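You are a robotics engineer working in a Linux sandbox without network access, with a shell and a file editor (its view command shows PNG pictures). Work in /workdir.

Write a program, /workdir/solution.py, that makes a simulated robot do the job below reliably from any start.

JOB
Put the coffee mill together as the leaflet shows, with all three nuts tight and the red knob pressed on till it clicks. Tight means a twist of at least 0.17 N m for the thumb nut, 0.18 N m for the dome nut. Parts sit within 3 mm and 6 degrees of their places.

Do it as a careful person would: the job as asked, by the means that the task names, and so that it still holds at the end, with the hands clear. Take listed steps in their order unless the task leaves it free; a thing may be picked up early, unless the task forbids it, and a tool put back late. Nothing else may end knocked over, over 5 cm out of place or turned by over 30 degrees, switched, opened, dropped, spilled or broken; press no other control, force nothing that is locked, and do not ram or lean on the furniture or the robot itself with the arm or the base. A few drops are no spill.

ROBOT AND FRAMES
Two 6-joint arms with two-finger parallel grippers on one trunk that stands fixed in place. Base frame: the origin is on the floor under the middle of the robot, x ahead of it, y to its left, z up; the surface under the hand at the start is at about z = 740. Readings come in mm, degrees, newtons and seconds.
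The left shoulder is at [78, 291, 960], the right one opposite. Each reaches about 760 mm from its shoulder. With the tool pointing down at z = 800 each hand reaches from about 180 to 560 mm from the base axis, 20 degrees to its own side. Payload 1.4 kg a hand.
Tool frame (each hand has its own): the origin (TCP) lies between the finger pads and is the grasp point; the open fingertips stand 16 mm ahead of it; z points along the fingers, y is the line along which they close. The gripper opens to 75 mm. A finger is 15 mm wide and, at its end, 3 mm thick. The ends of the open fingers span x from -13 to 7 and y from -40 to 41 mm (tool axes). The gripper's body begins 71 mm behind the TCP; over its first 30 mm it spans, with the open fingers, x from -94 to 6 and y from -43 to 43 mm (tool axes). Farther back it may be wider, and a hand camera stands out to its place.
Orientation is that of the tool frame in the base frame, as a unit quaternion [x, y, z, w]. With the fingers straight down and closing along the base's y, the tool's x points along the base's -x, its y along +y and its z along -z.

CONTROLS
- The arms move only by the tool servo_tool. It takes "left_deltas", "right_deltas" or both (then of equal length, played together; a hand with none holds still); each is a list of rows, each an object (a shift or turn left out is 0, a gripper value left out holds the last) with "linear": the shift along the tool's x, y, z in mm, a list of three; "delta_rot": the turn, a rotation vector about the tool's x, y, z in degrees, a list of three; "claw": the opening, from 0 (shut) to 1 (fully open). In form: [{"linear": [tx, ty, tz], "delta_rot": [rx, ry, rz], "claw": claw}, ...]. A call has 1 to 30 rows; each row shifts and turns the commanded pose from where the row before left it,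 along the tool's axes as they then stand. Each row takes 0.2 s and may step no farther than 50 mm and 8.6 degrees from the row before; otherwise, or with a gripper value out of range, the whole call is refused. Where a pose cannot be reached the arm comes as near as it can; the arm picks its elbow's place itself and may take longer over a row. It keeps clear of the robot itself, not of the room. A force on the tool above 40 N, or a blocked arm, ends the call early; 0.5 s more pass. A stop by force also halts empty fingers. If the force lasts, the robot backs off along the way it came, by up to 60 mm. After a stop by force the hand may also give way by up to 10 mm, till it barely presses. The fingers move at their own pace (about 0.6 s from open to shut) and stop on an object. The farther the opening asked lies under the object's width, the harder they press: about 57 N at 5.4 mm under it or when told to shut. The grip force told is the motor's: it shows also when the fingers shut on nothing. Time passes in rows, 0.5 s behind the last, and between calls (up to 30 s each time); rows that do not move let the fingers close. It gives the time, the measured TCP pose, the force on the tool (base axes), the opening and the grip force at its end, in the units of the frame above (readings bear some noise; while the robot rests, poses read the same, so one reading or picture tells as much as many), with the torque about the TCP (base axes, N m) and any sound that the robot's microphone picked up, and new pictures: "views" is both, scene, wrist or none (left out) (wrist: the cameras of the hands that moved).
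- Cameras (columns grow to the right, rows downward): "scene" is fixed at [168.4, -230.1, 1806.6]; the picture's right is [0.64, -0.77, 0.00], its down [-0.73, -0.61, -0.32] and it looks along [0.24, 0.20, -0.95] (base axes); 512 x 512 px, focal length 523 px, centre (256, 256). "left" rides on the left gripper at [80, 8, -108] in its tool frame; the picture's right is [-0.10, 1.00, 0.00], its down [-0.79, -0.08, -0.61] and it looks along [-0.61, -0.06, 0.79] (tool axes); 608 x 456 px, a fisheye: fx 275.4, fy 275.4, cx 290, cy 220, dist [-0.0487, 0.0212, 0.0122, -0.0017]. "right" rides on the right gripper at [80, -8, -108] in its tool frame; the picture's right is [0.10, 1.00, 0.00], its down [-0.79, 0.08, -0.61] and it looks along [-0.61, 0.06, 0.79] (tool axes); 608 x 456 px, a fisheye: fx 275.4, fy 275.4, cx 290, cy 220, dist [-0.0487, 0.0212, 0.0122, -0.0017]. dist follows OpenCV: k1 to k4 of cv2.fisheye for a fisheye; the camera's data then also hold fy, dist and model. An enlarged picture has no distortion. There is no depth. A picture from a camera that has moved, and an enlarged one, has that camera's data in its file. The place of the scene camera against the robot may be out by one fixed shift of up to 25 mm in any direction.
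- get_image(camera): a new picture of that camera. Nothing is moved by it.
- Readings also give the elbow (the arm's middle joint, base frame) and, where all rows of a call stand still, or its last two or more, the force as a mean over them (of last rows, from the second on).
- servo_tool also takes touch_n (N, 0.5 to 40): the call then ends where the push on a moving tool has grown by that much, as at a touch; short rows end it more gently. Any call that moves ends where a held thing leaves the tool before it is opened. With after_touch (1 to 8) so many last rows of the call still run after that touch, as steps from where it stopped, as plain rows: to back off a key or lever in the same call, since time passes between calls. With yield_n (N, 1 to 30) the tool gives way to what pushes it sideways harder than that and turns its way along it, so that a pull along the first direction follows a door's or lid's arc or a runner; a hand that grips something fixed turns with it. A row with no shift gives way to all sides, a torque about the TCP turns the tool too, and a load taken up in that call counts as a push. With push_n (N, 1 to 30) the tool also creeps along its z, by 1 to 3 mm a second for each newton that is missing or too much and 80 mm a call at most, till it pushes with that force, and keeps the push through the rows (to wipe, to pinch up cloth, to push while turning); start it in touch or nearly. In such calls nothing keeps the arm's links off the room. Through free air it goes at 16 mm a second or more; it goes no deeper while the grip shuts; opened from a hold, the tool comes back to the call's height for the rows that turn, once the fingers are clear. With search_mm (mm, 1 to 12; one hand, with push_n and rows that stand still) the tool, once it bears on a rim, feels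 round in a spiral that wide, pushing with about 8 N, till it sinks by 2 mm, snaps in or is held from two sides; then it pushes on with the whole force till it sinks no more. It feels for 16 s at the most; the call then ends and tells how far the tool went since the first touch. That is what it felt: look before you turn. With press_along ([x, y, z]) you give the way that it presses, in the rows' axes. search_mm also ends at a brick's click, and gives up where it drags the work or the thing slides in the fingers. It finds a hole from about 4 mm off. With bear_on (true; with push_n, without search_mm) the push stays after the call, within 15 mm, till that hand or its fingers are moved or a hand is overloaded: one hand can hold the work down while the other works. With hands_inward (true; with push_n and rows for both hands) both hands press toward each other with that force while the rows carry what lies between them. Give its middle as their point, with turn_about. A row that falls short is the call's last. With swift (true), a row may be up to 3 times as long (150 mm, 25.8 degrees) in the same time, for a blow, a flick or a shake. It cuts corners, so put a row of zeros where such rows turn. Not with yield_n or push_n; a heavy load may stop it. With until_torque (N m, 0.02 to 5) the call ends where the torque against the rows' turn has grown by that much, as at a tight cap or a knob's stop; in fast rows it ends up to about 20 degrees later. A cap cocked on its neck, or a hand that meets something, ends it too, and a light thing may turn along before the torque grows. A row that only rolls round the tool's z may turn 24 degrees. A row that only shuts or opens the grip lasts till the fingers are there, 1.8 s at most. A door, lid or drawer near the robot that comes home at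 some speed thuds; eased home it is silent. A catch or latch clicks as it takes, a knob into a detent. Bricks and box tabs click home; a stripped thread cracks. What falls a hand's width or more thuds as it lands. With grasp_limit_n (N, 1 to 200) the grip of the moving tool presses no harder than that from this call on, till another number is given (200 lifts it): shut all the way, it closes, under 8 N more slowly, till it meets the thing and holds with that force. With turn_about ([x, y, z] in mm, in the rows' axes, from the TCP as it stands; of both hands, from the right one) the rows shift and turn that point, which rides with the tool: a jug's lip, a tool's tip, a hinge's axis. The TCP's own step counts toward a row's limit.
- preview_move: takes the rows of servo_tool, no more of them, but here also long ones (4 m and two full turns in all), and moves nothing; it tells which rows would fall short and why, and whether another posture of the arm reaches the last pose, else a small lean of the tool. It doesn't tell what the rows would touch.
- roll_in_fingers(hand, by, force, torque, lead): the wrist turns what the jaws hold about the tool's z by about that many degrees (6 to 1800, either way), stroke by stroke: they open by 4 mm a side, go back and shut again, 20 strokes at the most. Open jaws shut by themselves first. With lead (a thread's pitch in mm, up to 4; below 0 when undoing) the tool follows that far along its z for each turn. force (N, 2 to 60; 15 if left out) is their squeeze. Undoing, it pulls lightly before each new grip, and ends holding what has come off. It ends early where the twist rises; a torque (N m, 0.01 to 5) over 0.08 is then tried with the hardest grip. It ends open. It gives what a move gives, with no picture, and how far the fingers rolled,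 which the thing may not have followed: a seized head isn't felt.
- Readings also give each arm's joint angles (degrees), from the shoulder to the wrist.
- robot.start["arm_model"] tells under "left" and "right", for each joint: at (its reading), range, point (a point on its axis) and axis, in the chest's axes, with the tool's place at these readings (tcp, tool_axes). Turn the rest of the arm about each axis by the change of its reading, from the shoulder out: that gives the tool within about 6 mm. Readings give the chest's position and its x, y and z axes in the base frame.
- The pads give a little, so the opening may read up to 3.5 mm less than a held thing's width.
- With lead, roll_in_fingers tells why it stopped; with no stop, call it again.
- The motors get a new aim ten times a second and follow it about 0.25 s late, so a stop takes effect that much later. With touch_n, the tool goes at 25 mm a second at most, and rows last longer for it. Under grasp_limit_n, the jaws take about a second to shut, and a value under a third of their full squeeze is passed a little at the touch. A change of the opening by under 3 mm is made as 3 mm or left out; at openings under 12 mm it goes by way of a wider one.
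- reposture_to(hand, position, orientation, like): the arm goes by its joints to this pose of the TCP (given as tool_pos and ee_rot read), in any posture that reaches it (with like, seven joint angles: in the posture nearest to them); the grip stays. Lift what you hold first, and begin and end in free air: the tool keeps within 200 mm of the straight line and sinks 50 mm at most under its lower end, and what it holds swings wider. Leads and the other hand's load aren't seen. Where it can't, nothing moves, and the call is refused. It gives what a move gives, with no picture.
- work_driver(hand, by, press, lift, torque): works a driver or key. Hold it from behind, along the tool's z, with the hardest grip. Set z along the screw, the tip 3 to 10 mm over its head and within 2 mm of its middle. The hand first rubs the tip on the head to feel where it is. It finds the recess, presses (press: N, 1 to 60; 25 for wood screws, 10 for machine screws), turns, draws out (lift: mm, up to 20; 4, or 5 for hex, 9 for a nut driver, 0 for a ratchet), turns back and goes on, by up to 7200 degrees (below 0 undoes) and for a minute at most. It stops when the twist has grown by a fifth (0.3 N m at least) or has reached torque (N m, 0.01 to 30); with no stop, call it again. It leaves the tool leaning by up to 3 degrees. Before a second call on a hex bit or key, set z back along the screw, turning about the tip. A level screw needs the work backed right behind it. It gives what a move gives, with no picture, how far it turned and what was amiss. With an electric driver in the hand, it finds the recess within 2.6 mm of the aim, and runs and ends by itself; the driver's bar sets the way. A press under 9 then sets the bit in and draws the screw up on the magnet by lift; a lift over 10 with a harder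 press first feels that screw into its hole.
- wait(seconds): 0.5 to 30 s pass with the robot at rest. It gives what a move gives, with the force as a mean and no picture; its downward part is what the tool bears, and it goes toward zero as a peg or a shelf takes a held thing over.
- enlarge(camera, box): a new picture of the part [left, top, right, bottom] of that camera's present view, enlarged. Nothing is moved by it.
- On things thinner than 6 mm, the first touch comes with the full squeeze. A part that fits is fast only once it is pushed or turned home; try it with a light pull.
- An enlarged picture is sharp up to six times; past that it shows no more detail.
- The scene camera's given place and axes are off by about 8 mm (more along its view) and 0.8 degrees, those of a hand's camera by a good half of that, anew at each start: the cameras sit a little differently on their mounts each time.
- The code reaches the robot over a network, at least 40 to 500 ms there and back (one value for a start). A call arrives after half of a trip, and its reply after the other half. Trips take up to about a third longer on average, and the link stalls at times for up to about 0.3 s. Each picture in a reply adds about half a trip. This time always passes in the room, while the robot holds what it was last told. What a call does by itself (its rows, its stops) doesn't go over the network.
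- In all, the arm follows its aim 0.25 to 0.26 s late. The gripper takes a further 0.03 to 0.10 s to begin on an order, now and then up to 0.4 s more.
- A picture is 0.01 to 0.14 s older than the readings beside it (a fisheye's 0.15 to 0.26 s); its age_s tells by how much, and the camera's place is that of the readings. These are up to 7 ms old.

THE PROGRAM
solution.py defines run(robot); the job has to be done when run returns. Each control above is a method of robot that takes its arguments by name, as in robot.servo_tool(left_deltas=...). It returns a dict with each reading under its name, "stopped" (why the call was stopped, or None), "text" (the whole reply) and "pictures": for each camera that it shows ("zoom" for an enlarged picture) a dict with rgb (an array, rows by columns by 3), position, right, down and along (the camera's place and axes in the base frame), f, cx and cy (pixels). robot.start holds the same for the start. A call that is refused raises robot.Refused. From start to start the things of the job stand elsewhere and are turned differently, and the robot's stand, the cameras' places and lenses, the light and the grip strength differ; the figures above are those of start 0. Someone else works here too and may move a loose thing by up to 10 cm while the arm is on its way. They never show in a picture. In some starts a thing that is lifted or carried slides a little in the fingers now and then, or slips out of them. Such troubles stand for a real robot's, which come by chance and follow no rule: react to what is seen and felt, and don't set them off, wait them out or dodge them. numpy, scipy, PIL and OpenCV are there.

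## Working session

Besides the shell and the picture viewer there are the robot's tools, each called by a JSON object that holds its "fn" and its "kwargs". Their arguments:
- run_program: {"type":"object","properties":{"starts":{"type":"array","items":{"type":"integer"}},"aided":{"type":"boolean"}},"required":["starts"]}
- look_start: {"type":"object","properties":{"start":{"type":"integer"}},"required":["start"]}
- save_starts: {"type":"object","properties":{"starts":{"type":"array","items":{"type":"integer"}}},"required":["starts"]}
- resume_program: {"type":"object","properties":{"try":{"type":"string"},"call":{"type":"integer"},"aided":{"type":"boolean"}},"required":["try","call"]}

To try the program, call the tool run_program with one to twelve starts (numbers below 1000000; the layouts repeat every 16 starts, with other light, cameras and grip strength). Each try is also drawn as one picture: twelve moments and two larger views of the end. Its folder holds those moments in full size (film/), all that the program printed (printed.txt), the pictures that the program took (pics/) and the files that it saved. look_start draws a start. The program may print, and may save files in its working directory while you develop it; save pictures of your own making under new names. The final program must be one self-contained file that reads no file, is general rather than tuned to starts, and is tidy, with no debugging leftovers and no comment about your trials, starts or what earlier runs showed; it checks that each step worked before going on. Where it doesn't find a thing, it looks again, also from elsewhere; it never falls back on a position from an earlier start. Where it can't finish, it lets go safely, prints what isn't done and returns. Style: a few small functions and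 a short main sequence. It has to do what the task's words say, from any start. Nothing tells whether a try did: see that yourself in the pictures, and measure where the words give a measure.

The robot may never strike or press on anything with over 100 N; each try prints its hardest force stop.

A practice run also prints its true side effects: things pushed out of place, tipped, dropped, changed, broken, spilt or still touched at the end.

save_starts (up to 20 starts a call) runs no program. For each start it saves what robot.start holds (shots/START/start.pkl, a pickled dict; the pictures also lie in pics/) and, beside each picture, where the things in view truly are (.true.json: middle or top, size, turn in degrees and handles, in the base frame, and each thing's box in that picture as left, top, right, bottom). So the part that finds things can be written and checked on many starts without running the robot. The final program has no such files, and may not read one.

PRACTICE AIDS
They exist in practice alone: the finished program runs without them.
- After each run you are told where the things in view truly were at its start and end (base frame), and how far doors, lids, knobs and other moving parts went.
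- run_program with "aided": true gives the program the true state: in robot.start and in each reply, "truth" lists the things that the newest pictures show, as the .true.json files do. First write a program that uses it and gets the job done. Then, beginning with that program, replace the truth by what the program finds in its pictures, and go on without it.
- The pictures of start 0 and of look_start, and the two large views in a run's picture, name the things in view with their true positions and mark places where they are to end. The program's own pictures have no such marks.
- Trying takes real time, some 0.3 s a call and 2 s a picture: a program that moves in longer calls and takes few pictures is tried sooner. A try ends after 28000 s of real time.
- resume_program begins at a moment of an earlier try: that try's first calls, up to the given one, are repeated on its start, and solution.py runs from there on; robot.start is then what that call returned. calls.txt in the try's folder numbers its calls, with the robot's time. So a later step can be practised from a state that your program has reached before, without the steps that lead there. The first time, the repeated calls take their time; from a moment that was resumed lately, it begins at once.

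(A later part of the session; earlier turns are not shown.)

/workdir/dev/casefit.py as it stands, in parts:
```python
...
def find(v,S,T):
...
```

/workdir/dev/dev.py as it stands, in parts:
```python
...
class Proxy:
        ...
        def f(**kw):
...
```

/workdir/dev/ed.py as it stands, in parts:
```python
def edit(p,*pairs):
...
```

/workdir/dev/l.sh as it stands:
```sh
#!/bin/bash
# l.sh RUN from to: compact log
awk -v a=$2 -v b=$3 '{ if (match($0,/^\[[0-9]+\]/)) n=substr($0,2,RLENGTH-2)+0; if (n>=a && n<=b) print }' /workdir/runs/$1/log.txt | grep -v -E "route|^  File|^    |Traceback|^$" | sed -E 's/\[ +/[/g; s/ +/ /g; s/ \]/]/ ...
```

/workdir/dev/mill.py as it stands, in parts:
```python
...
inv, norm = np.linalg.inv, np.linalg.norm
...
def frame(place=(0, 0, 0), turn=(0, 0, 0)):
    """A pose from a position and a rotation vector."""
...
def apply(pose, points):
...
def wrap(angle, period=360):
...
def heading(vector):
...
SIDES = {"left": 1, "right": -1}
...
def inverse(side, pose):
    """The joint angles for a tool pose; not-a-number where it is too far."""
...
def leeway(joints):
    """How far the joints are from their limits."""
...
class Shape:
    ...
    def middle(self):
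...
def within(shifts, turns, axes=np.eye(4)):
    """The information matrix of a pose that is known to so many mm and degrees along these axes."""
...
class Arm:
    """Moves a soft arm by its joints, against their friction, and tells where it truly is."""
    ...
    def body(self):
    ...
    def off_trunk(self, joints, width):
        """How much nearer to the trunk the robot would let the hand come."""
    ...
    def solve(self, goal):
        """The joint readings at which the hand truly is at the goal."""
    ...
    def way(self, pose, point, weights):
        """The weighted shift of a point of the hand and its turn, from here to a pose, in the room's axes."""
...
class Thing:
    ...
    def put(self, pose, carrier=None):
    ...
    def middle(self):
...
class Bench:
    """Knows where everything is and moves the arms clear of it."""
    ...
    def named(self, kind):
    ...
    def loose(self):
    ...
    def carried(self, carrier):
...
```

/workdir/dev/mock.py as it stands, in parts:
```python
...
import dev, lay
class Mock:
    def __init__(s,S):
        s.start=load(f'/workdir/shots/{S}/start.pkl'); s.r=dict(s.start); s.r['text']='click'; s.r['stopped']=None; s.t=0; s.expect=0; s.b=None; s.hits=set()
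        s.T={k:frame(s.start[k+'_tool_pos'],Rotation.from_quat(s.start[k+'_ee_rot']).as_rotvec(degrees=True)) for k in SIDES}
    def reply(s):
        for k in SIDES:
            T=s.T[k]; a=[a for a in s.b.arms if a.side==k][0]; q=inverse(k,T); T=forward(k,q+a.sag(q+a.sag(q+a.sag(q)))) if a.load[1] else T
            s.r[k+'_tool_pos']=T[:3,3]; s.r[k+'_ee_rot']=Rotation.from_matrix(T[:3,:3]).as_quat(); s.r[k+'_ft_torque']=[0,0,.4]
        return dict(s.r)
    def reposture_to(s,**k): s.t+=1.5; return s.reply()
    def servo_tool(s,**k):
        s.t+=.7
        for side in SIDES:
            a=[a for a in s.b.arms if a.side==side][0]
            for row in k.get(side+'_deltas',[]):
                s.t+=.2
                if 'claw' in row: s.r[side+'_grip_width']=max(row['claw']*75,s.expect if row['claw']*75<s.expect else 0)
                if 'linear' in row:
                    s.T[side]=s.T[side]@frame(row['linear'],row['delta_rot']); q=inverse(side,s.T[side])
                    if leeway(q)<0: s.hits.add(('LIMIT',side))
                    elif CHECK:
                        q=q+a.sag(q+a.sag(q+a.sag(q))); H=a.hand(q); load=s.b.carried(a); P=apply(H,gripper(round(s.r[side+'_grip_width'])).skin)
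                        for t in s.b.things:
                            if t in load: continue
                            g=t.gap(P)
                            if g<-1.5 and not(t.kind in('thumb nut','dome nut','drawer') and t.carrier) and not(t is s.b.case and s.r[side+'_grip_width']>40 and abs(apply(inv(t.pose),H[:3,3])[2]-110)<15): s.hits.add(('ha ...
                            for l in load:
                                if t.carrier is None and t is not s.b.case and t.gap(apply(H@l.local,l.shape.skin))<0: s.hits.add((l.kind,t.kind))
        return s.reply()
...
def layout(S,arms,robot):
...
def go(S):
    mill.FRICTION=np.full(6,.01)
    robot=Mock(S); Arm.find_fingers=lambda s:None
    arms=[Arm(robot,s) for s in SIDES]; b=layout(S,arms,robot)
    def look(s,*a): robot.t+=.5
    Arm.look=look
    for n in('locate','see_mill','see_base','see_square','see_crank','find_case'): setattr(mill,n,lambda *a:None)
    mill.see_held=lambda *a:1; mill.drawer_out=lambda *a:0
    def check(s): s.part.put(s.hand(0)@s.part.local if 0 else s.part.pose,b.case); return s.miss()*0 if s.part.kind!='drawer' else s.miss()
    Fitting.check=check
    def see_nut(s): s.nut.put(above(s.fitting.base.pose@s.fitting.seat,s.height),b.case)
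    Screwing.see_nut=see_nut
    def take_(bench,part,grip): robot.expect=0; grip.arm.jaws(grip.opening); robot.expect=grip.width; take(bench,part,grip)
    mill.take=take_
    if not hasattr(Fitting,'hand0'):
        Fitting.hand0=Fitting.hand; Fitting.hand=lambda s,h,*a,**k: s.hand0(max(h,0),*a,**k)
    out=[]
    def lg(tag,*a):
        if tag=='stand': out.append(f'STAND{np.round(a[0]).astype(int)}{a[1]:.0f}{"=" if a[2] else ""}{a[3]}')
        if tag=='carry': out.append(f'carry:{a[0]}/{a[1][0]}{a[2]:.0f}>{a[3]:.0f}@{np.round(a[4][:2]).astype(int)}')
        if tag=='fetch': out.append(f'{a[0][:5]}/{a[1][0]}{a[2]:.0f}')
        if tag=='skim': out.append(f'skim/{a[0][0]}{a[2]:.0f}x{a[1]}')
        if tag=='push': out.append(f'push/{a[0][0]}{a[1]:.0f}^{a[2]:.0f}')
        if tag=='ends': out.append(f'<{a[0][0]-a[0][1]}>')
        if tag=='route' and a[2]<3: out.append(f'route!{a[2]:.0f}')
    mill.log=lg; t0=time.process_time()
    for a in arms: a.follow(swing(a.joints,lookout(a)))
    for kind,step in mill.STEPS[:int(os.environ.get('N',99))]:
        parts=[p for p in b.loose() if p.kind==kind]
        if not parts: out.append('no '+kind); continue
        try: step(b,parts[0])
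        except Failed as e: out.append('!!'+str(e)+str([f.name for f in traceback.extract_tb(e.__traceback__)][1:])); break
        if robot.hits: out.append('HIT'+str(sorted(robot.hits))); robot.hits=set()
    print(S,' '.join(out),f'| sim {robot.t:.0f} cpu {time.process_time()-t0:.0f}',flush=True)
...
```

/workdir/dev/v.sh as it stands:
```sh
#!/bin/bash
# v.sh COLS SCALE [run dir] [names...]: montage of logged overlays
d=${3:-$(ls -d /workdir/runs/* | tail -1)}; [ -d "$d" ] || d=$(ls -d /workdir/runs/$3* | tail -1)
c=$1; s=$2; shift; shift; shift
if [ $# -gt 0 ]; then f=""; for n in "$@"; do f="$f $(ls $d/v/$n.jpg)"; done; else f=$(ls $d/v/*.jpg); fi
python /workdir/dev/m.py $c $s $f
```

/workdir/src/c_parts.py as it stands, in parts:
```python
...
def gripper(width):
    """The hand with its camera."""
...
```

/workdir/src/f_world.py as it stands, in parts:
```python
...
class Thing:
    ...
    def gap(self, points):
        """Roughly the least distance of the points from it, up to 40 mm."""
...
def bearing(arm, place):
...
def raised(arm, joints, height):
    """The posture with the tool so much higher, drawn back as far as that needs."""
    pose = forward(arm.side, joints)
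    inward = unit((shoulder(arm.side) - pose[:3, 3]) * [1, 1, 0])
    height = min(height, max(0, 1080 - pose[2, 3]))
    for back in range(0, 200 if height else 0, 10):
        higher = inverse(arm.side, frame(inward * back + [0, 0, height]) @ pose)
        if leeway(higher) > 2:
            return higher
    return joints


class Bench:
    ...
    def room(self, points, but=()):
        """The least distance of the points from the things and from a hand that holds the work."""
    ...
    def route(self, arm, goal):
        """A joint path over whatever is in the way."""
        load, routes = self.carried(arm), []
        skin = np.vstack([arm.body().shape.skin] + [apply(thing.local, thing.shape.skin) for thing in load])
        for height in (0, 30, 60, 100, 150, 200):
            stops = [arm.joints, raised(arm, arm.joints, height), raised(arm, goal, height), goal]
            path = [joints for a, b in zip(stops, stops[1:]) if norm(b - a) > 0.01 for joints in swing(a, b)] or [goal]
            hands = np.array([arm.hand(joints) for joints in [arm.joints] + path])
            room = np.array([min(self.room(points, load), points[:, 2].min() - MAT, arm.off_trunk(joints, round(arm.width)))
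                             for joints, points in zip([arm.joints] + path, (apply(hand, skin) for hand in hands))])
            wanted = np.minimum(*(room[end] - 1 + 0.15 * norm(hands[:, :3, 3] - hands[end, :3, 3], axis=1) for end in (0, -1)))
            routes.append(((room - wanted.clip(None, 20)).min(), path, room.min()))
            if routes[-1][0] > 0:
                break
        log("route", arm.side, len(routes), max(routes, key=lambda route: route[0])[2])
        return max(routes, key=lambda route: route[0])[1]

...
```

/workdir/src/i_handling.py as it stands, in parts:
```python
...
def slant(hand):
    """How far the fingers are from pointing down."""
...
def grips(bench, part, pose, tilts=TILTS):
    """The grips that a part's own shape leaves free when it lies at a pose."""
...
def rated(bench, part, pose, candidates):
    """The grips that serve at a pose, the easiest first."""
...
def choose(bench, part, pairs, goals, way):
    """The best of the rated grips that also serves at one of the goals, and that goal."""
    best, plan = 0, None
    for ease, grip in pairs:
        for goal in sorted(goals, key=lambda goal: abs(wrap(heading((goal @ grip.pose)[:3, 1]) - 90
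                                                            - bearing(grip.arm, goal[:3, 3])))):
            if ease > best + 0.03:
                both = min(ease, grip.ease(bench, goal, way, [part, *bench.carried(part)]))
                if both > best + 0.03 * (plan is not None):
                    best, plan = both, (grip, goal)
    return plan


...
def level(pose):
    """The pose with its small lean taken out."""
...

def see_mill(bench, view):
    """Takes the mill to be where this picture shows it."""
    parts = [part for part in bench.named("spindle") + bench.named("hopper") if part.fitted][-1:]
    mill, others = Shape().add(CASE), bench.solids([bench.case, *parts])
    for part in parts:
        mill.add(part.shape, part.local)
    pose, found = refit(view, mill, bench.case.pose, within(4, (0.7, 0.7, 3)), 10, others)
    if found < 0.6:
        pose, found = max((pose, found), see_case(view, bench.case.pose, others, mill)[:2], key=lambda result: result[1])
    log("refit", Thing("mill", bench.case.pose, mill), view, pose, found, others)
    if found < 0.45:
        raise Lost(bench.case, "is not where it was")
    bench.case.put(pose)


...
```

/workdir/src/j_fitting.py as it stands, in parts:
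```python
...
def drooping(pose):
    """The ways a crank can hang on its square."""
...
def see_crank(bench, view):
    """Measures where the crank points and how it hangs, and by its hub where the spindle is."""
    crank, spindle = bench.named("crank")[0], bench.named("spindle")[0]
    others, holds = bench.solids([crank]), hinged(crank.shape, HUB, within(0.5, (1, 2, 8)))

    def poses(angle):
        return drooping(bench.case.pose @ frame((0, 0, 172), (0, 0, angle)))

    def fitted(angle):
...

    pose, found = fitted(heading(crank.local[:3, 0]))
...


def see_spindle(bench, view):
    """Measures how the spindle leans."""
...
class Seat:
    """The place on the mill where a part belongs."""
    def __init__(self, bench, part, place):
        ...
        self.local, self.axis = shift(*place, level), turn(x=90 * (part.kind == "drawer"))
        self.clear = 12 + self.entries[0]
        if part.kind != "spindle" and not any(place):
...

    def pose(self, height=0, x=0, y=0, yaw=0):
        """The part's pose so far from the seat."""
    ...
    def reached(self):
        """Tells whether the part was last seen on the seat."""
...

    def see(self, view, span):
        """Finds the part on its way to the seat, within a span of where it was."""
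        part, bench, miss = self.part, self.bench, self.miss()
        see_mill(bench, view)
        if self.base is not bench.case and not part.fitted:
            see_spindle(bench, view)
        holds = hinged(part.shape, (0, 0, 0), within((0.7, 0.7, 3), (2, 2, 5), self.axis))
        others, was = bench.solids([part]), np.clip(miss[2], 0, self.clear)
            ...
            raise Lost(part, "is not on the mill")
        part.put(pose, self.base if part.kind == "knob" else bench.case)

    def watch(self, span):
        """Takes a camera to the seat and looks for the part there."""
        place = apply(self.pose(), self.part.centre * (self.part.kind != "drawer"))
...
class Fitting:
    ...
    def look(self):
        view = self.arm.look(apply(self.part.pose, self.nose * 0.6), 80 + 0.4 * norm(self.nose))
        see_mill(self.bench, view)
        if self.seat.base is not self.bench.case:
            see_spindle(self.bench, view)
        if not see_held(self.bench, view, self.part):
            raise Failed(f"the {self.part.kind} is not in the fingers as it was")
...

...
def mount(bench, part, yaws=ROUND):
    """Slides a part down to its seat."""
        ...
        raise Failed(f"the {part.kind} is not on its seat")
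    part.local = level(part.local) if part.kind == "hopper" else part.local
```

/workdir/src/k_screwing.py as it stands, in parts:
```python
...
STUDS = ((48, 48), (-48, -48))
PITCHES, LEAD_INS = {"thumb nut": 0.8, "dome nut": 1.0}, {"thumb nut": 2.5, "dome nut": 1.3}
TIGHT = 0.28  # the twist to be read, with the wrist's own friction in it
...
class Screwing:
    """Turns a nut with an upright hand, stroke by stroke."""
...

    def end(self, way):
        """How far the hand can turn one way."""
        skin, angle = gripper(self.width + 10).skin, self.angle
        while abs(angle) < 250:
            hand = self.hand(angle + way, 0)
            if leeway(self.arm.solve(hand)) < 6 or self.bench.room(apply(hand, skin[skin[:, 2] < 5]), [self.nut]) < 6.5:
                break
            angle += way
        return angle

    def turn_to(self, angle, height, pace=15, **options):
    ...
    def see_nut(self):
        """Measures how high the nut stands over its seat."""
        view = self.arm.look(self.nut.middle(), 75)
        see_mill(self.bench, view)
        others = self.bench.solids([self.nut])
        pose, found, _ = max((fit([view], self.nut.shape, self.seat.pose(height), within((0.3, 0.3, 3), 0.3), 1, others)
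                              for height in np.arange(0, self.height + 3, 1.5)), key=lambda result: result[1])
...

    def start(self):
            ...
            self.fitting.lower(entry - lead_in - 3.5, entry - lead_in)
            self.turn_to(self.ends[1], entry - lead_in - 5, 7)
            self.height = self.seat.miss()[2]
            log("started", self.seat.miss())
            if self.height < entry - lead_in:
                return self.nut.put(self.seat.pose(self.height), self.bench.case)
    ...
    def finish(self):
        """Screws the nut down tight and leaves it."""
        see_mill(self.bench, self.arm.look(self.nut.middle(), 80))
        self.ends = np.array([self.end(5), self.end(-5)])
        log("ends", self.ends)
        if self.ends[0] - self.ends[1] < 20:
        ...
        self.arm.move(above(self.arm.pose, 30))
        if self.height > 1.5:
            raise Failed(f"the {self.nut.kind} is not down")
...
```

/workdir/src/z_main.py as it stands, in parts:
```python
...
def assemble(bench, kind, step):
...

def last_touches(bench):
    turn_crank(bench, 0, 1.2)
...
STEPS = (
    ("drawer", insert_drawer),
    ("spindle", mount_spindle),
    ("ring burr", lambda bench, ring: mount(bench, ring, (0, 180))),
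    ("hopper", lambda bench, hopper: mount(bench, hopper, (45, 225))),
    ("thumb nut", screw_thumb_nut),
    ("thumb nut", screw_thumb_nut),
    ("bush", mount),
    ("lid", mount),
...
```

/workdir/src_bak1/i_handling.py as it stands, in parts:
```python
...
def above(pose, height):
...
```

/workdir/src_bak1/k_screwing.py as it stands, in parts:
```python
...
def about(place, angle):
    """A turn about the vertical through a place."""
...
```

```bash
cd /workdir/dev; W=190 ./l.sh 033_start1 398 2000; ls ../runs/033_start1/v | tail -3
```

```text
[401] shut dome nut 24.5 [0.01 -0.11 0.17 0.18 0.31 -0.13]
[403] refit dome nut #11 0.92 d[-0.4 -0 -0.4 0.1 0.1 0] at [350.2 -74.4 748.3] lean 1.5
[405] refit mill #12 0.85 d[1.3 -0.9 -1.1 0.3 0.1 -0.5] at [290.4 62.2 739.1] lean 0.3
[405] base crank #13 0.84 d[0.1 0.3 0.5 0.4 -0.5 0] at [290.1 61.6 911.2] lean 5.9 [-0.23 -0.12 0.08 0.58 5.54 -0.03] -22.187145129060205
[405] refit dome nut #14 0.95 d[0.1 0 -0 0.2 0 -0] at [292.1 60.7 940.3] lean 0.1
[405] miss [1.63 1.58 17.56 -0.16 -0.07 0.11]
[412] refit mill #15 0.81 d[-1.2 3.2 1.3 0.2 -0.2 0.4] at [293.7 63.6 740.5] lean 0.4
[412] base crank #16 0.74 d[-0.2 -0.3 0 -0.3 0.1 -0.6] at [292.9 63.8 912.7] lean 5.8 [-0.48 0.01 0.22 0.2 5.63 -0.01] -22.83858042486453
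[417] refit mill #17 0.88 d[-0.6 -0.9 -1.2 -0.1 0 0.1] at [292.6 64.2 739.2] lean 0.2
[417] ends [120 -110]
[421] refit mill #18 0.87 d[1.4 -1.2 -0.3 0.3 0.4 -0.4] at [291.9 63.1 738.9] lean 0.7
[421] base crank #19 0.82 d[-0.6 0.6 1.7 -0.4 -2.5 0.6] at [290.9 61.9 911.1] lean 3.8 [-0.51 0.12 0.14 -0.14 3.13 0] -22.218950045483854
[421] refit dome nut #20 0.93 d[-0 0.1 0 -0.1 0.1 -0] at [291.5 63.9 933.7] lean 0.5
[421] miss [2.63 0.2 11.11 -0.22 0.33 -1.73]
[423] refit mill #21 0.87 d[-0.1 -0.3 0.1 -0.2 -0.2 -0] at [291.5 63 739] lean 0.5
[423] base crank #22 0.81 d[0.5 0.2 -1.4 0 2 0.3] at [290.9 62.3 911.2] lean 5.6 [-0.43 0.11 0.23 -0.11 5.17 0] -21.927263153925853
[423] refit dome nut #23 0.94 d[-0 -0 0 -0.1 0.1 -0] at [291 61.5 934.3] lean 0.5
[423] miss [-0.04 -0.38 11.69 -0.12 0.91 -0.22]
[424] lower 3.6 [-0.01 -0.45 7.94 -0.26 0.51 0.16]
[425] lower 3.6 [-0.22 -0.72 7.72 -0.25 0.35 0.09]
[426] lower 3.6 [-0.25 -0.71 7.44 -0.3 0.28 0.03]
[427] lower 3.6 [-0.21 -1.07 7.52 -0.22 0.2 -0.12]
[429] started [0.67 -0.21 6.45 -0.31 0.53 130.62]
[432] refit mill #24 0.84 d[0.3 -0.1 -0.5 0.4 -0 0] at [292 62.7 738.6] lean 0.8
[432] nut dome nut #25 0.73 d[0 -0.6 1.6 0 0 0] at [290.3 61.1 930.2] lean 0.8 [0.01 -0.56 8.08 0.01 0.02 0]
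[433] base crank #26 0.67 d[-0.2 1.1 -1 0.1 1.1 1.3] at [290.4 62.3 910.6] lean 6.9 [-0.87 0.31 0.05 0.08 6.28 -0] -20.605898764650423
[434] stroke 0.09 24.8 [-0.97 -2.13 0.7 0.02 0.02 -1.16]
[436] stroke 0.06 25.2 [-1.78 -1.53 -0.65 -0.02 0.29 -1.04]
[438] stroke 0.09 24.8 [-1.56 -0.98 -0.9 0.01 0.33 -1.15]
[440] stroke 0.09 25.2 [-1.33 -1.41 -1.08 0.13 0.42 -1.03]
[443] refit mill #27 0.70 d[-0 0.2 -0 0.5 0 0.1] at [292.8 62.9 738.5] lean 1.3
[443] nut dome nut #28 0.49 d[0.4 0.4 -4.1 -0 -0 -0] at [289.4 61.4 926.1] lean 1.3 [0.03 -0.04 4.01 -0.01 0 0]
[444] base crank #29 0.63 d[-0.6 -0.2 2.5 -0.1 -3.7 -0.1] at [289.6 61.9 910.5] lean 3.5 [-0.63 0.21 -0.02 -0.06 2.59 0] -20.739230659018915
[445] stroke 0.08 24.8 [-1.1 -1.59 -1.6 0.31 0.13 -0.97]
[447] stroke 0.08 25.2 [-1.96 -1.98 -1.46 0.31 0.4 -1.07]
[449] stroke 0.1 24.8 [-2.44 -1.81 -1.03 0.18 0.3 -1.21]
[451] stroke 0.09 25.2 [-2.21 -1.4 -1.43 0.27 -0.02 -1.22]
[454] refit mill #30 0.66 d[0.1 -0.2 -0.6 0.4 -0 0.1] at [293.1 62.7 738] lean 1.6
[454] nut dome nut #31 0.38 d[0.1 0.1 -3.1 0 -0 -0] at [288.4 61.4 922.4] lean 1.6 [0.03 -0.01 0.9 -0 0 0]
mill.Lost: the dome nut is not on its thread
!! 454 Lost('the dome nut is not on its thread')
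029.jpg
030.jpg
031.jpg
```

```bash
cd /workdir/dev; ./v.sh 3 0.8 033_start1 023 024 025 027 028 031
```

```text
(no output)
```

View /workdir/dev/m.png

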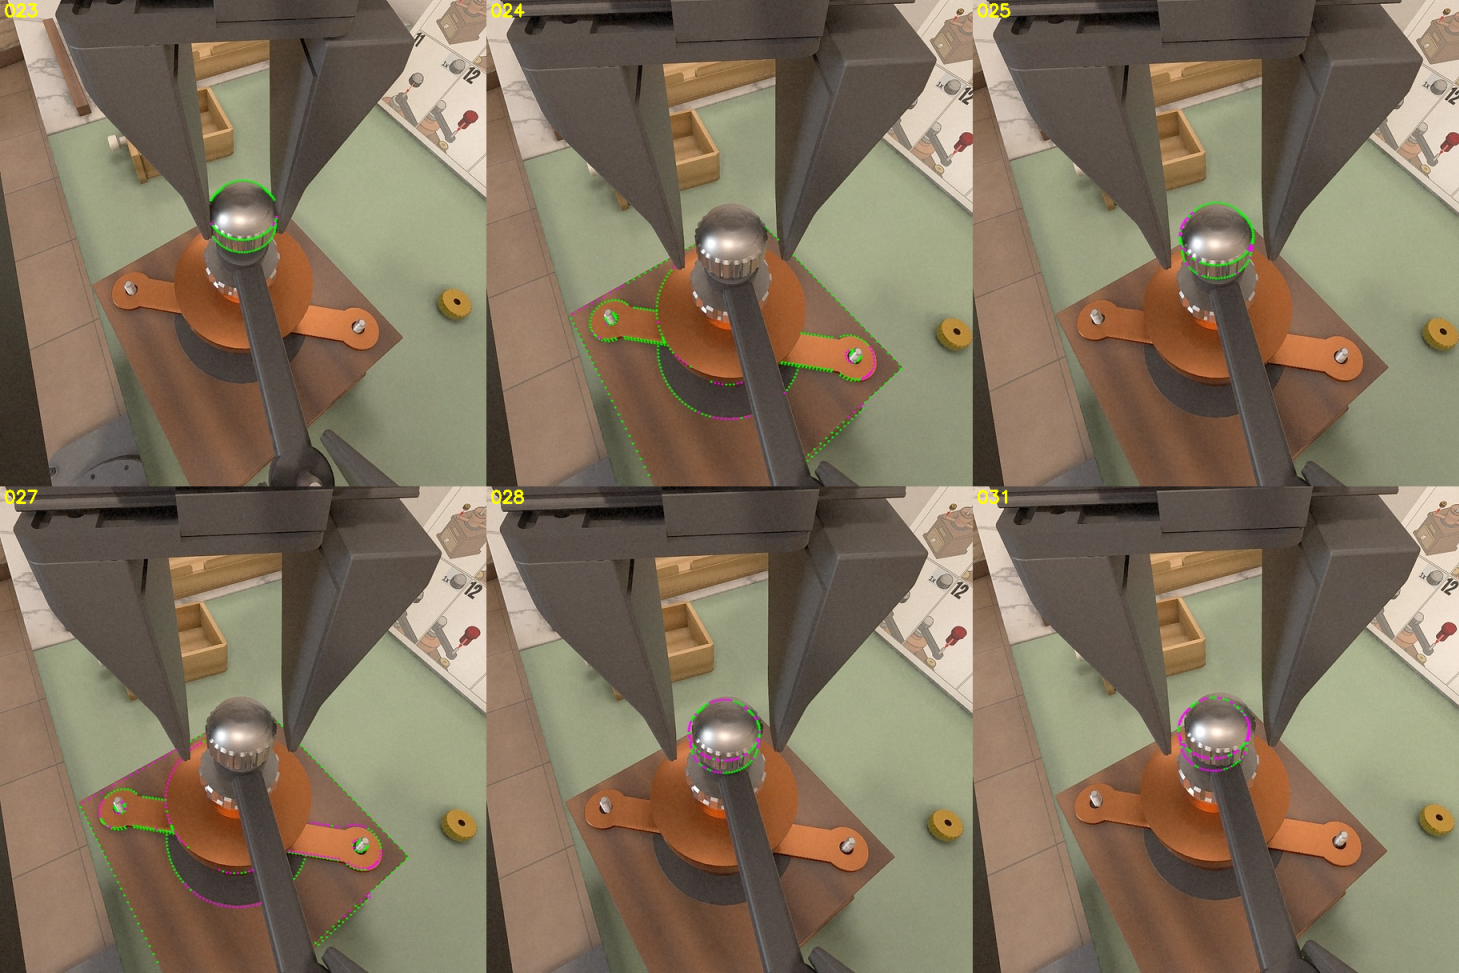

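```bash
cd /workdir/dev; cat > t.py <<'E'
from ed import edit
edit('i_handling.py',('def see_mill(bench, view):','def see_mill(bench, view, but=None):'),
 ('if part.fitted][-1:]','if part.fitted and part is not but][-1:]'))
edit('j_fitting.py',('''    def see(self, view, span):
        """Finds the part on its way to the seat, within a span of where it was."""
        part, bench, miss = self.part, self.bench, self.miss()
        see_mill(bench, view)
        if self.base is not bench.case and not part.fitted:
            see_spindle(bench, view)
''','''    def find(self, view):
        """Takes the seat to be where this picture shows it."""
        see_mill(self.bench, view, self.part)
        if self.base is not self.bench.case:
            see_spindle(self.bench, view)

    def see(self, view, span):
        """Finds the part on its way to the seat, within a span of where it was."""
        part, bench, miss = self.part, self.bench, self.miss()
        self.find(view)
'''),
('''        see_mill(self.bench, view)
        if self.seat.base is not self.bench.case:
            see_spindle(self.bench, view)
        if not see_held''','''        self.seat.find(view)
        if not see_held'''),
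('''    part.local = level(part.local) if part.kind == "hopper" else part.local
''',''),
('''        part.put(pose, self.base if part.kind == "knob" else bench.case)
''','''        part.put(pose, self.base if part.kind == "knob" else bench.case)
        if part.kind == "hopper" and self.reached():
            part.local = level(part.local)
'''),
('within(0.5, (1, 2, 8))','within(0.8, (1, 2, 8))'))
edit('k_screwing.py',('''        view = self.arm.look(self.nut.middle(), 75)
        see_mill(self.bench, view)
''','''        view = self.arm.look(self.nut.middle(), 85)
        self.seat.find(view)
'''),
('within((0.3, 0.3, 3), 0.3)','within((0.5, 0.5, 3), 0.3)'),
('"dome nut": 1.3}','"dome nut": 1.2}'),
('''            self.turn_to(self.ends[1], entry - lead_in - 5, 7)
''','''            before = self.seat.miss()[2]
            self.turn_to(self.ends[1], entry - lead_in - 5, 7)
'''),
('if self.height < entry - lead_in:','if self.height < max(entry - lead_in, min(entry - lead_in + 1.2, before - 0.5)):'),
('see_mill(self.bench, self.arm.look(self.nut.middle(), 80))','self.seat.find(self.arm.look(self.nut.middle(), 85))'),
('if self.height > 1.5:','if self.height > 2.5:'))
edit('z_main.py',('''def last_touches(bench):''','''def mount_bush(bench, bush):
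    bench.named("hopper")[0].seat.watch(3)
    mount(bench, bush)


def last_touches(bench):'''),('("bush", mount),','("bush", mount_bush),'))
E
python t.py; python build.py
python - <<'E'
s=open('mock.py').read()
a=s.index("    for n in('locate'"); b=s.index("    def take_(")
s=s[:a]+'''    for n in('locate','see_mill','see_spindle','see_square','see_crank','find_case'): setattr(mill,n,lambda *a:None)
    mill.see_held=lambda *a:1
    def see(s,view,span):
        s.part.put(s.part.pose,s.base if s.part.kind=='knob' else b.case)
        if s.part.kind=='crank': s.part.put(drooping(s.pose(0,yaw=s.miss()[5]))[2],b.case)
    Seat.see=see
    def see_nut(s):
        s.nut.put(s.seat.pose(s.height),b.case)
        if s.nut.kind=='dome nut' and s.height<1: c=b.named('crank')[0]; c.local=frame((0,0,172),(0,0,heading(c.local[:3,0])))
    Screwing.see_nut=see_nut
'''+s[b:]
s=s.replace("class Mock:\n","class Mock:\n    class Refused(Exception): pass\n")
s=s.replace("s.r['text']='click'","s.r['text']=''")
s=s.replace("Fitting.hand=lambda s,h,*a,**k: s.hand0(max(h,0),*a,**k)","Fitting.hand=lambda s,h,*a,**k: s.hand0(max(h,0),*a,**k)")
s=s.replace("        if tag=='ends'","        if tag=='press': b.arms[0].clicks=b.arms[1].clicks=1\n        if tag=='steadying': out.append(f'hold{a[0][0]:.2f}')\n        if tag=='crank' and abs(a[1])>5: out.append(f'crank{a[1]:.0f}')\n        if tag=='ends'")
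a=s.index("        parts=[p for p in b.loose()"); b=s.index("        except Failed as e")
s=s[:a]+'''        if kind and not [p for p in b.loose() if p.kind==kind]: out.append('no '+kind); continue
        try: assemble(b,kind,step) if kind else last_touches(b)
'''+s[b:]
s=s.replace("mill.STEPS[:int","(mill.STEPS+((None,None),))[:int")
open('mock.py','w').write(s)
E
(time python mock.py 'range(0,16,2)' c > mock0.txt 2>&1) 2>&1 | grep real & python mock.py 'range(1,16,2)' c > mock1.txt 2>&1; wait; cat mock0.txt mock1.txt
```

```text
real	8m50.116s
0 STAND[481  15]-86=['crank', 'thumb nut'] carry:crank/r0>0@[ 403 -146] carry:thumb nut/l0>0@[370 287] drawe/l0 push/l8^-61 STAND[281 -45]-86[] skim/l8x1 STAND[282 -45]-86=[] spind/r16 route!2 ring /l24 hoppe/l16 thumb/r0 <0> !!there is no room to turn the thumb nut['assemble', 'screw_thumb_nut', 'finish'] | sim 327 cpu 37
2 STAND[454  24]-83=['crank'] carry:crank/r0>0@[ 298 -180] drawe/l8 push/l8^-61 STAND[294  44]-95[] skim/l8x1 STAND[295  44]-95=[] spind/l0 route!2 ring /l16 hoppe/l8 carry:thumb nut/l32>32@[432 155] thumb/l0 <115> thumb/r0 <110> bush/l0 lid/l0 colla/r8 crank/r0 hold0.80 crank-36 carry:dome nut/l8>8@[313 190] dome /l0 <235> HIT[('hand', 'crank', -2)] crank-9 carry:knob/r0>0@[ 268 -108] carry:knob/r24>54@[ 268 -108] knob/r8 HIT[('hand', 'crank', -2)] | sim 988 cpu 95
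4 STAND[281 -23]-169[] skim/r0x1 STAND[282 -23]-169=[] drawe/r0 route!-7 push/l12^-180 STAND[282 -23]-169=[] spind/r0 route!2 ring /l16 hoppe/l16 carry:thumb nut/r0>0@[ 297 -170] thumb/l0 <115> no thumb nut bush/r0 lid/l8 colla/r0 crank/r0 hold0.79 crank48 dome /r0 <230> crank117 carry:knob/r40>40@[ 317 -171] carry:knob/r24>54@[ 318 -170] knob/r8 HIT[('hand', 'crank', -2)] | sim 870 cpu 65
6 STAND[330  90]-152[] skim/l0x1 STAND[331  90]-152=[] drawe/l8 push/l12^-180 STAND[331  90]-152=[] spind/r8 route!1 ring /l24 hoppe/l8 carry:thumb nut/r0>0@[365 -60] thumb/l0 <115> thumb/l0 <70> bush/l0 lid/l0 colla/r16 crank/r16 hold0.77 crank72 carry:dome nut/r0>0@[375 -55] dome /l0 <230> HIT[('hand', 'crank', -2)] crank-57 carry:knob/r24>54@[ 430 -195] knob/r16 HIT[('hand', 'crank', -3), ('hand', 'crank', -2)] | sim 950 cpu 75
8 STAND[270 -67]170['thumb nut'] carry:thumb nut/r0>0@[ 325 -245] skim/r0x1 STAND[271 -68]170=[] drawe/l0 push/l8^-119 STAND[271 -68]170=[] spind/r0 route!2 ring /l24 hoppe/l16 carry:thumb nut/r0>0@[260  82] thumb/l0 <100> thumb/r0 <110> bush/r0 lid/l16 colla/r48 crank/r0 hold1.00 dome /r0 <235> crank105 carry:knob/r24>54@[ 320 -228] route!-1 knob/r8 HIT[('hand', 'crank', -3)] | sim 925 cpu 65
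10 STAND[444  62]-122[] skim/l16x1 STAND[444  61]-122=[] drawe/l8 route!1 push/l12^-180 STAND[384 161]-146['hopper'] carry:hopper/l0>0@[460 298] skim/l0x1 STAND[384 160]-146=[] spind/l0 route!2 ring /l32 hoppe/l8 thumb/l0 <110> carry:thumb nut/r48>48@[330 295] thumb/l0 <80> bush/l8 lid/l0 colla/l0 crank/l0 hold0.74 crank96 carry:dome nut/r16>16@[258  82] dome /l0 route!-2 <235> HIT[('hand', 'crank', -2)] crank-6 carry:knob/r0>0@[264  58] carry:knob/l42>36@[262  58] route!-0 knob/l8 | sim 1043 cpu 70
12 STAND[294  36]89['ring burr'] carry:ring burr/r0>0@[ 312 -205] skim/r8x1 STAND[295  36]89=[] drawe/l8 route!-6 push/l4^-90 STAND[295  36]89=[] spind/r0 route!1 ring /r16 hoppe/l8 carry:thumb nut/r0>0@[ 342 -112] thumb/l0 <110> thumb/r0 <105> bush/r8 lid/l32 colla/r8 crank/r0 hold0.74 crank-72 dome /l0 <235> HIT[('hand', 'crank', -2)] crank162 carry:knob/r42>36@[ 458 -262] knob/r24 HIT[('hand', 'crank', -3), ('hand', 'crank', -2)] | sim 984 cpu 72
14 STAND[295 -30]173[] skim/l0x1 STAND[296 -29]173=[] drawe/l0 push/l8^-119 STAND[296 -29]173=[] spind/r0 route!2 ring /l16 hoppe/l16 carry:thumb nut/r0>0@[ 302 -180] thumb/l0 <95> thumb/r0 <110> bush/l8 lid/l16 colla/r0 !!no grip serves for the crank['assemble', 'mount_crank', '__init__', 'fetch', 'carry'] | sim 575 cpu 47
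1 STAND[319  75]-21[] skim/l0x1 STAND[319  75]-21=[] drawe/l0 push/l4^-90 STAND[319  75]-21=[] spind/l16 route!2 ring /l16 hoppe/l8 carry:thumb nut/r0>0@[258 -60] thumb/l0 <75> thumb/l0 <110> bush/r16 lid/l0 colla/r16 crank/r16 hold0.77 crank-60 dome /l0 <230> HIT[('hand', 'crank', -2)] crank45 knob/l48 HIT[('hand', 'crank', -3)] | sim 894 cpu 62
3 STAND[ 389 -130]-134['dome nut'] carry:dome nut/l0>0@[290 150] skim/r0x1 STAND[ 390 -130]-134=[] drawe/l0 push/l12^-180 STAND[ 390 -130]-134=[] spind/r0 route!1 ring /r24 hoppe/r24 thumb/r0 <65> thumb/r0 <120> bush/r0 lid/l32 colla/r0 crank/r0 hold0.74 crank-96 dome /r0 <230> HIT[('hand', 'crank', -2)] crank81 carry:knob/r24>54@[ 445 -285] knob/r8 HIT[('hand', 'crank', -2)] | sim 908 cpu 80
5 STAND[ 369 -107]-114['ring burr'] carry:ring burr/l0>0@[342 145] skim/r0x1 STAND[ 370 -108]-114=[] carry:drawer/r0>0@[286 123] drawe/r16 route!3 push/r12^-180 STAND[ 370 -108]-114=[] spind/r0 route!2 ring /r16 hoppe/r16 thumb/r0 <80> thumb/r0 <105> bush/r0 lid/l24 colla/r16 crank/r0 hold0.68 crank156 dome /r0 <230> HIT[('hand', 'crank', -2)] crank174 carry:knob/r24>54@[ 385 -395] knob/r8 | sim 925 cpu 98
7 STAND[302  36]-155[] skim/l0x1 STAND[301  35]-155=[] !!no grip serves for the drawer['assemble', 'insert_drawer', '__init__', 'fetch', 'carry'] | sim 36 cpu 10
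9 STAND[469   9]-80['collar'] carry:collar/r0>0@[ 428 -175] skim/l8x1 STAND[470  10]-80=[] drawe/l0 push/l8^-61 STAND[290  30]-92['spindle'] carry:spindle/l0>0@[338 178] skim/l8x1 STAND[290  30]-92=[] spind/l0 route!2 ring /l24 hoppe/l8 carry:thumb nut/r24>24@[425 142] thumb/l0 <110> thumb/r0 <105> bush/r8 lid/l24 colla/r8 crank/l8 hold0.78 crank-24 carry:dome nut/r32>32@[303 177] dome /l0 <235> HIT[('hand', 'crank', -2)] crank-21 carry:knob/l0>0@[ 271 -110] carry:knob/r24>54@[ 270 -120] knob/r8 | sim 1085 cpu 104
11 STAND[272   5]70['thumb nut'] carry:thumb nut/r16>16@[ 395 -263] skim/r0x1 STAND[273   5]70=[] carry:drawer/l0>0@[220 195] drawe/l0 route!-6 push/r4^-90 STAND[273   5]70=[] spind/l8 route!2 ring /l16 hoppe/l16 carry:thumb nut/r0>0@[395 -93] thumb/l0 <115> thumb/r0 <120> bush/r0 lid/l0 colla/r0 crank/r0 hold0.76 carry:dome nut/l16>16@[327 142] route!2 route!-5 dome /l0 <230> HIT[('hand', 'crank', -4), ('hand', 'crank', -2), ('hand', 'spindle', -2)] crank150 carry:knob/r8>8@[310 154] route!-2 carry:knob/l24>54@[310 155] knob/l8 HIT[('hand', 'crank', -3), ('hand', 'crank', -2)] | sim 1046 cpu 76
13 STAND[399 161]31[] skim/l0x1 STAND[399 160]31=[] drawe/l8 route!-6 push/r8^-61 STAND[399 160]31=[] spind/l24 route!2 ring /l24 hoppe/l16 thumb/l0 <105> carry:thumb nut/l24>24@[370 315] thumb/l0 <85> bush/l16 lid/l0 colla/l40 crank/l0 hold0.78 crank-48 dome /l0 <235> HIT[('hand', 'crank', -2)] crank108 knob/l48 HIT[('hand', 'crank', -2)] | sim 851 cpu 59
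15 STAND[513 -11]-119[] skim/r24x1 STAND[514 -12]-119=[] drawe/l0 push/l12^0 STAND[374 128]-143[] skim/r24x1 STAND[375 128]-143=[] spind/r24 route!1 ring /l24 hoppe/l8 thumb/l0 <115> carry:thumb nut/l24>24@[457 250] thumb/l0 <70> bush/r32 lid/l24 colla/r48 crank/r32 hold0.67 crank156 dome /l0 <230> HIT[('hand', 'crank', -2)] crank-36 carry:knob/r24>54@[355 -52] knob/l8 HIT[('hand', 'crank', -2)] | sim 957 cpu 71
```

```bash
cd /workdir/dev; cat > t.py <<'E'
import mock,sys
from mock import *
def end(self,way):
    skin, angle = gripper(self.width + 10).skin, self.angle
    for angle in range(0,way*12,way*2):
        hand = self.hand(angle, 0); P=apply(hand, skin[skin[:, 2] < 5])
        print(angle,np.round(self.arm.solve(hand)),round(leeway(self.arm.solve(hand))),[(t.kind,round(t.gap(P),1)) for t in self.bench.things if t.gap(P)<15])
    return 0
Screwing.end=end
os.environ['N']='5'; go(0)
_route=Bench.route
def route(self,arm,goal):
    path=_route(self,arm,goal); load=self.carried(arm)
    skin = np.vstack([arm.body().shape.skin] + [apply(thing.local, thing.shape.skin) for thing in load])
    R=[]
    for q in [arm.joints]+path:
        P=apply(arm.hand(q),skin); R.append(min([(t.gap(P),t.kind) for t in self.things if t not in load]+[(P[:,2].min()-MAT,'mat'),(arm.off_trunk(q,round(arm.width)),'off')]))
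    if min(R)[0]<0: print([f.name for f in traceback.extract_stack()][-5:-1],arm.side,np.round(arm.joints),np.round(goal),arm.width,[(round(a),k[:3]) for a,k in R])
    return path
Bench.route=route
os.environ['N']='1'
for S in (4,12,13): go(S)
E
python t.py
```

```text
0 [37. 30. 93. 57.  0. -3.] 31 [('case', np.float64(14.6)), ('hopper', np.float64(3.7)), ('thumb nut', np.float64(3.5))]
10 [38. 30. 93. 57.  0.  6.] 31 [('case', np.float64(14.6)), ('hopper', np.float64(4.3)), ('thumb nut', np.float64(3.6))]
20 [39. 30. 94. 57.  1. 15.] 31 [('case', np.float64(14.6)), ('hopper', np.float64(4.1)), ('thumb nut', np.float64(3.7))]
30 [41. 29. 95. 56.  1. 24.] 32 [('case', np.float64(14.6)), ('hopper', np.float64(3.2)), ('thumb nut', np.float64(3.7))]
40 [42. 29. 96. 56.  1. 33.] 32 [('case', np.float64(14.6)), ('spindle', np.float64(10.9)), ('hopper', np.float64(1.5)), ('thumb nut', np.float64(3.8))]
50 [42. 28. 97. 55.  1. 42.] 33 [('case', np.float64(14.6)), ('spindle', np.float64(7.3)), ('ring burr', np.float64(13.9)), ('hopper', np.float64(-2.5)), ('thumb nut', np.float64(4.0))]
0 [37. 30. 93. 57.  0. -3.] 31 [('case', np.float64(14.6)), ('hopper', np.float64(3.7)), ('thumb nut', np.float64(3.5))]
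-10 [ 36.  30.  93.  57.   0. -12.] 31 [('case', np.float64(14.6)), ('hopper', np.float64(5.1)), ('thumb nut', np.float64(3.6))]
-20 [ 35.  30.  94.  57.   0. -21.] 31 [('case', np.float64(14.6)), ('hopper', np.float64(7.7)), ('thumb nut', np.float64(3.7))]
-30 [ 34.  29.  95.  56.   0. -30.] 32 [('case', np.float64(14.6)), ('hopper', np.float64(11.1)), ('thumb nut', np.float64(3.8))]
-40 [ 33.  28.  96.  56.   0. -39.] 32 [('case', np.float64(14.6)), ('hopper', np.float64(14.9)), ('thumb nut', np.float64(4.0))]
-50 [ 32.  27.  98.  55.   0. -48.] 33 [('case', np.float64(14.6)), ('hopper', np.float64(14.9)), ('thumb nut', np.float64(4.1))]
0 STAND[481  15]-86=['crank', 'thumb nut'] carry:crank/r0>0@[ 403 -146] carry:thumb nut/l0>0@[370 287] drawe/l0 push/l8^-61 STAND[281 -45]-86[] skim/l8x1 STAND[282 -45]-86=[] spind/r16 route!2 ring /l24 hoppe/l16 thumb/r0 <0> !!there is no room to turn the thumb nut['assemble', 'screw_thumb_nut', 'finish'] | sim 327 cpu 38
['assemble', 'insert_drawer', '__init__', 'travel'] right [67. 58. 57. 65.  2. 31.] [ 65.  63.  49.  67.   1. -55.] 8 [(19, 'mat'), (19, 'mat'), (19, 'mat'), (18, 'cas'), (13, 'cas'), (9, 'cas'), (7, 'cas'), (6, 'cas'), (2, 'cas'), (-1, 'cas'), (-3, 'cas'), (-5, 'cas'), (-6, 'cas'), (-7, 'cas'), (-7, 'cas'), (-7, 'cas'), (-6, 'cas'), (-4, 'cas'), (-2, 'cas'), (0, 'cas'), (3, 'cas'), (3, 'cas'), (4, 'cas')]
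4 STAND[281 -23]-169[] skim/r0x1 STAND[282 -23]-169=[] drawe/r0 route!-7 push/l12^-180 | sim 111 cpu 10
['assemble', 'insert_drawer', '__init__', 'travel'] left [-16.  14. 131.  39.   7. 112.] [-36.  66.  43.  66.  -7. -54.] 8 [(20, 'mat'), (32, 'cas'), (35, 'cas'), (34, 'cas'), (34, 'cas'), (34, 'cas'), (34, 'cas'), (35, 'cas'), (40, 'blo'), (40, 'blo'), (40, 'blo'), (40, 'blo'), (40, 'blo'), (40, 'blo'), (40, 'blo'), (40, 'blo'), (40, 'blo'), (40, 'blo'), (40, 'blo'), (40, 'blo'), (40, 'blo'), (40, 'blo'), (40, 'blo'), (40, 'blo'), (40, 'blo'), (40, 'blo'), (40, 'blo'), (40, 'blo'), (40, 'blo'), (40, 'blo'), (40, 'blo'), (40, 'blo'), (40, 'blo'), (40, 'blo'), (40, 'blo'), (40, 'blo'), (40, 'blo'), (40, 'blo'), (40, 'blo'), (40, 'blo'), (40, 'blo'), (40, 'blo'), (40, 'blo'), (40, 'blo'), (40, 'blo'), (40, 'blo'), (40, 'blo'), (40, 'blo'), (40, 'blo'), (40, 'blo'), (40, 'blo'), (40, 'blo'), (24, 'cas'), (5, 'cas'), (-6, 'cas'), (6, 'cas'), (4, 'cas')]
12 STAND[294  36]89['ring burr'] carry:ring burr/r0>0@[ 312 -205] skim/r8x1 STAND[295  36]89=[] drawe/l8 route!-6 push/l4^-90 | sim 154 cpu 14
['assemble', 'insert_drawer', '__init__', 'travel'] left [  6.   6. 141.  34.  -8. -92.] [-35.  69.  36.  71.   7.  65.] 8 [(20, 'mat'), (30, 'hop'), (38, 'cas'), (37, 'ker'), (37, 'ker'), (39, 'cas'), (39, 'cas'), (40, 'cas'), (40, 'blo'), (40, 'blo'), (40, 'blo'), (40, 'blo'), (40, 'blo'), (40, 'blo'), (40, 'blo'), (40, 'blo'), (40, 'blo'), (40, 'blo'), (40, 'blo'), (40, 'blo'), (40, 'blo'), (40, 'blo'), (40, 'blo'), (40, 'blo'), (40, 'blo'), (40, 'blo'), (40, 'blo'), (40, 'blo'), (40, 'blo'), (40, 'blo'), (40, 'blo'), (40, 'blo'), (40, 'blo'), (40, 'blo'), (40, 'blo'), (40, 'blo'), (40, 'blo'), (40, 'blo'), (40, 'blo'), (40, 'blo'), (40, 'blo'), (40, 'blo'), (40, 'blo'), (40, 'blo'),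 (40, 'blo'), (40, 'blo'), (40, 'blo'), (40, 'blo'), (40, 'blo'), (40, 'blo'), (40, 'blo'), (29, 'cas'), (5, 'cas'), (-5, 'cas'), (-6, 'cas'), (6, 'cas'), (4, 'cas')]
13 STAND[399 161]31[] skim/l0x1 STAND[399 160]31=[] drawe/l8 route!-6 push/r8^-61 | sim 112 cpu 10
```

```bash
cd /workdir/dev; cat > t.py <<'E'
from ed import edit
edit('k_screwing.py',('''    def end(self, way):
        """How far the hand can turn one way."""
        skin, angle = gripper(self.width + 10).skin, self.angle
        while abs(angle) < 250:
            hand = self.hand(angle + way, 0)
            if leeway(self.arm.solve(hand)) < 6 or self.bench.room(apply(hand, skin[skin[:, 2] < 5]), [self.nut]) < 6.5:
                break
            angle += way
        return angle
''','''    def free_angles(self, way):
        """The angles with room for the hand, as far as it can turn one way."""
        skin = gripper(self.width + 10).skin
        for angle in range(0, 50 * way, way):
            hand = self.hand(angle, 0)
            spare = min(leeway(self.arm.solve(hand)), self.bench.room(apply(hand, skin[skin[:, 2] < 5]), [self.nut]))
            if spare < 1.5:
                break
            if spare > 6:
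                yield angle
'''),
('''        self.ends = np.array([self.end(5), self.end(-5)])
''','''        angles = [*self.free_angles(5), *self.free_angles(-5)] or [0]
        self.ends = np.array([max(angles), min(angles)])
'''))
edit('i_handling.py',('''    best, plan = 0, None
    for ease, grip in pairs:
        for goal in sorted(goals, key=lambda goal: abs(wrap(heading((goal @ grip.pose)[:3, 1]) - 90
                                                            - bearing(grip.arm, goal[:3, 3])))):
            if ease > best + 0.03:
                both = min(ease, grip.ease(bench, goal, way, [part, *bench.carried(part)]))
                if both > best + 0.03 * (plan is not None):
                    best, plan = both, (grip, goal)
    return plan
''','''    def worth(grip, goal):
        roll = wrap(heading((goal @ grip.pose)[:3, 1]) - 90 - bearing(grip.arm, goal[:3, 3]))
        return grip.ease(bench, goal, way, [part, *bench.carried(part)]) * (1 - abs(roll) / 2000)

    best, plan = 0, None
    for ease, grip in pairs if goals else ():
        if ease > best * 1.05:
            there, goal = max(((worth(grip, goal), goal) for goal in goals), key=lambda option: option[0])
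            if min(ease, there) > best * 1.05:
                best, plan = min(ease, there), (grip, goal)
    return plan
'''))
edit('f_world.py',('''    """The posture with the tool so much higher, drawn back as far as that needs."""''','''    """The posture with the tool so much higher, leaning and drawn back as far as that needs."""'''),
('''    for back in range(0, 200 if height else 0, 10):
        higher = inverse(arm.side, frame(inward * back + [0, 0, height]) @ pose)
''','''    for back in range(0, 240 if height else 0, 10):
        leaning = about(pose[:3, 3], np.cross((0, 0, 1), inward) * min(back, 40) / 4) @ pose
        higher = inverse(arm.side, frame(inward * max(0, back - 40) + [0, 0, height]) @ leaning)
'''),
('''            stops = [arm.joints, raised(arm, arm.joints, height), raised(arm, goal, height), goal]
''','''            rungs = np.linspace(0, height, height // 50 + 2)
            stops = [raised(arm, arm.joints, rung) for rung in rungs] + [raised(arm, goal, rung) for rung in rungs[::-1]]
'''))
edit('j_fitting.py',('self.clear = 12 + self.entries[0]','self.clear = self.entries[0] + (20 if part.kind == "drawer" else 12)'))
E
python t.py; python build.py; cat > t.py <<'E'
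import mock,sys
from mock import *
def why(S,kind):
    robot=Mock(S); Arm.find_fingers=lambda s:None
    arms=[Arm(robot,s) for s in SIDES]; b=layout(S,arms,robot); p=b.named(kind)[0]
    print(S,kind,p.pose[:3,3],heading(p.pose[:3,0]),[(t.kind,t.middle()[:2].round()) for t in b.things if norm(t.middle()-p.middle())<160])
    for e,g in rated(b,p,p.pose,grips(b,p,p.pose))[:8]: print('  ',round(e,2),g.arm.side,g.pose[:3,3].round(),slant(g.pose).round())
    G=list(grips(b,p,p.pose)); 
    for g in G:
        h=p.pose@g.pose; q=g.arm.solve(h)
        if leeway(q)>2 and slant(h)<10: print('   x',g.arm.side,g.pose[:3,3].round(),slant(h).round(),'roll',q[5].round(),'off',[round(g.arm.off_trunk(g.arm.solve(above(h,z)),g.opening)) for z in(0,40)],'room',[min((round(t.gap(apply(above(h,z),gripper(g.opening).skin))),t.kind) for t in b.things if t is not p) for z in (0,16,40)])
why(7,'drawer'); why(14,'crank'); why(11,'dome nut')
E
python t.py | cut -c1-220
```

```text
7 drawer [189.95 179.91 740.  ] -46.0 [('drawer', array([219., 208.])), ('hopper', array([363., 225.]))]
   1.0 left [41. 48. 39.] 0.0
   1.0 left [ -0. 103.  39.] 0.0
   0.92 left [41. 49. 40.] 8.0
   0.92 left [  1. 103.  40.] 8.0
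   0.84 left [23. -4. 47.] 16.0
   0.84 left [-41.  51.  40.] 16.0
   0.84 left [41. 51. 40.] 16.0
   0.84 left [  3. 103.  40.] 16.0
   x left [-20.  -4.  46.] 0.0 roll -2.0 off [-34, -35] room [(-31, 'trunk'), (-31, 'trunk'), (-31, 'trunk')]
   x left [-21.  -4.  47.] 8.0 roll -2.0 off [-54, -53] room [(-48, 'trunk'), (-50, 'trunk'), (-50, 'trunk')]
   x left [-19.  -4.  47.] 8.0 roll -2.0 off [-19, -19] room [(-15, 'trunk'), (-15, 'trunk'), (-15, 'trunk')]
   x right [-19.  -4.  47.] 8.0 roll 55.0 off [-37, -36] room [(-31, 'trunk'), (-31, 'trunk'), (-31, 'trunk')]
   x left [20. -4. 46.] 0.0 roll -1.0 off [-4, 5] room [(1, 'trunk'), (8, 'trunk'), (9, 'trunk')]
   x right [20. -4. 46.] 0.0 roll -114.0 off [-3, 4] room [(1, 'trunk'), (8, 'trunk'), (9, 'trunk')]
   x left [19. -4. 47.] 8.0 roll -2.0 off [-14, -14] room [(-10, 'trunk'), (-10, 'trunk'), (-10, 'trunk')]
   x left [21. -4. 47.] 8.0 roll -1.0 off [4, 11] room [(9, 'trunk'), (13, 'trunk'), (16, 'trunk')]
   x right [21. -4. 47.] 8.0 roll -112.0 off [4, 11] room [(9, 'trunk'), (13, 'trunk'), (16, 'trunk')]
   x right [20. -4. 46.] 0.0 roll 57.0 off [-26, -13] room [(-22, 'trunk'), (-20, 'trunk'), (-8, 'trunk')]
   x right [21. -4. 47.] 8.0 roll 59.0 off [-25, -4] room [(-22, 'trunk'), (-15, 'trunk'), (1, 'trunk')]Traceback (most recent call last):
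  File "/workdir/dev/t.py", line 12, in <module>
    why(7,'drawer'); why(14,'crank'); why(11,'dome nut')
    ~~~^^^^^^^^^^^^
  File "/workdir/dev/t.py", line 11, in why
    if leeway(q)>2 and slant(h)<10: print('   x',g.arm.side,g.pose[:3,3].round(),slant(h).round(),'roll',q[5].round(),'off',[round(g.arm.off_trunk(g.arm.solve(above(h,z)),g.opening)) for z in(0,40)],'room',[min((round(t.gap(apply(above(h,z),gripper(g.opening).skin))),t.kind) for t in b.things if t is not p) for z in (0,16,40)])
                                                                                                                             ~~~~~^^^^^^^^^^^^^^^^^^^^^^^^^^^^^^^^^^^^^^^^^^^^^^^^^^^^
ValueError: cannot convert float NaN to integer
```

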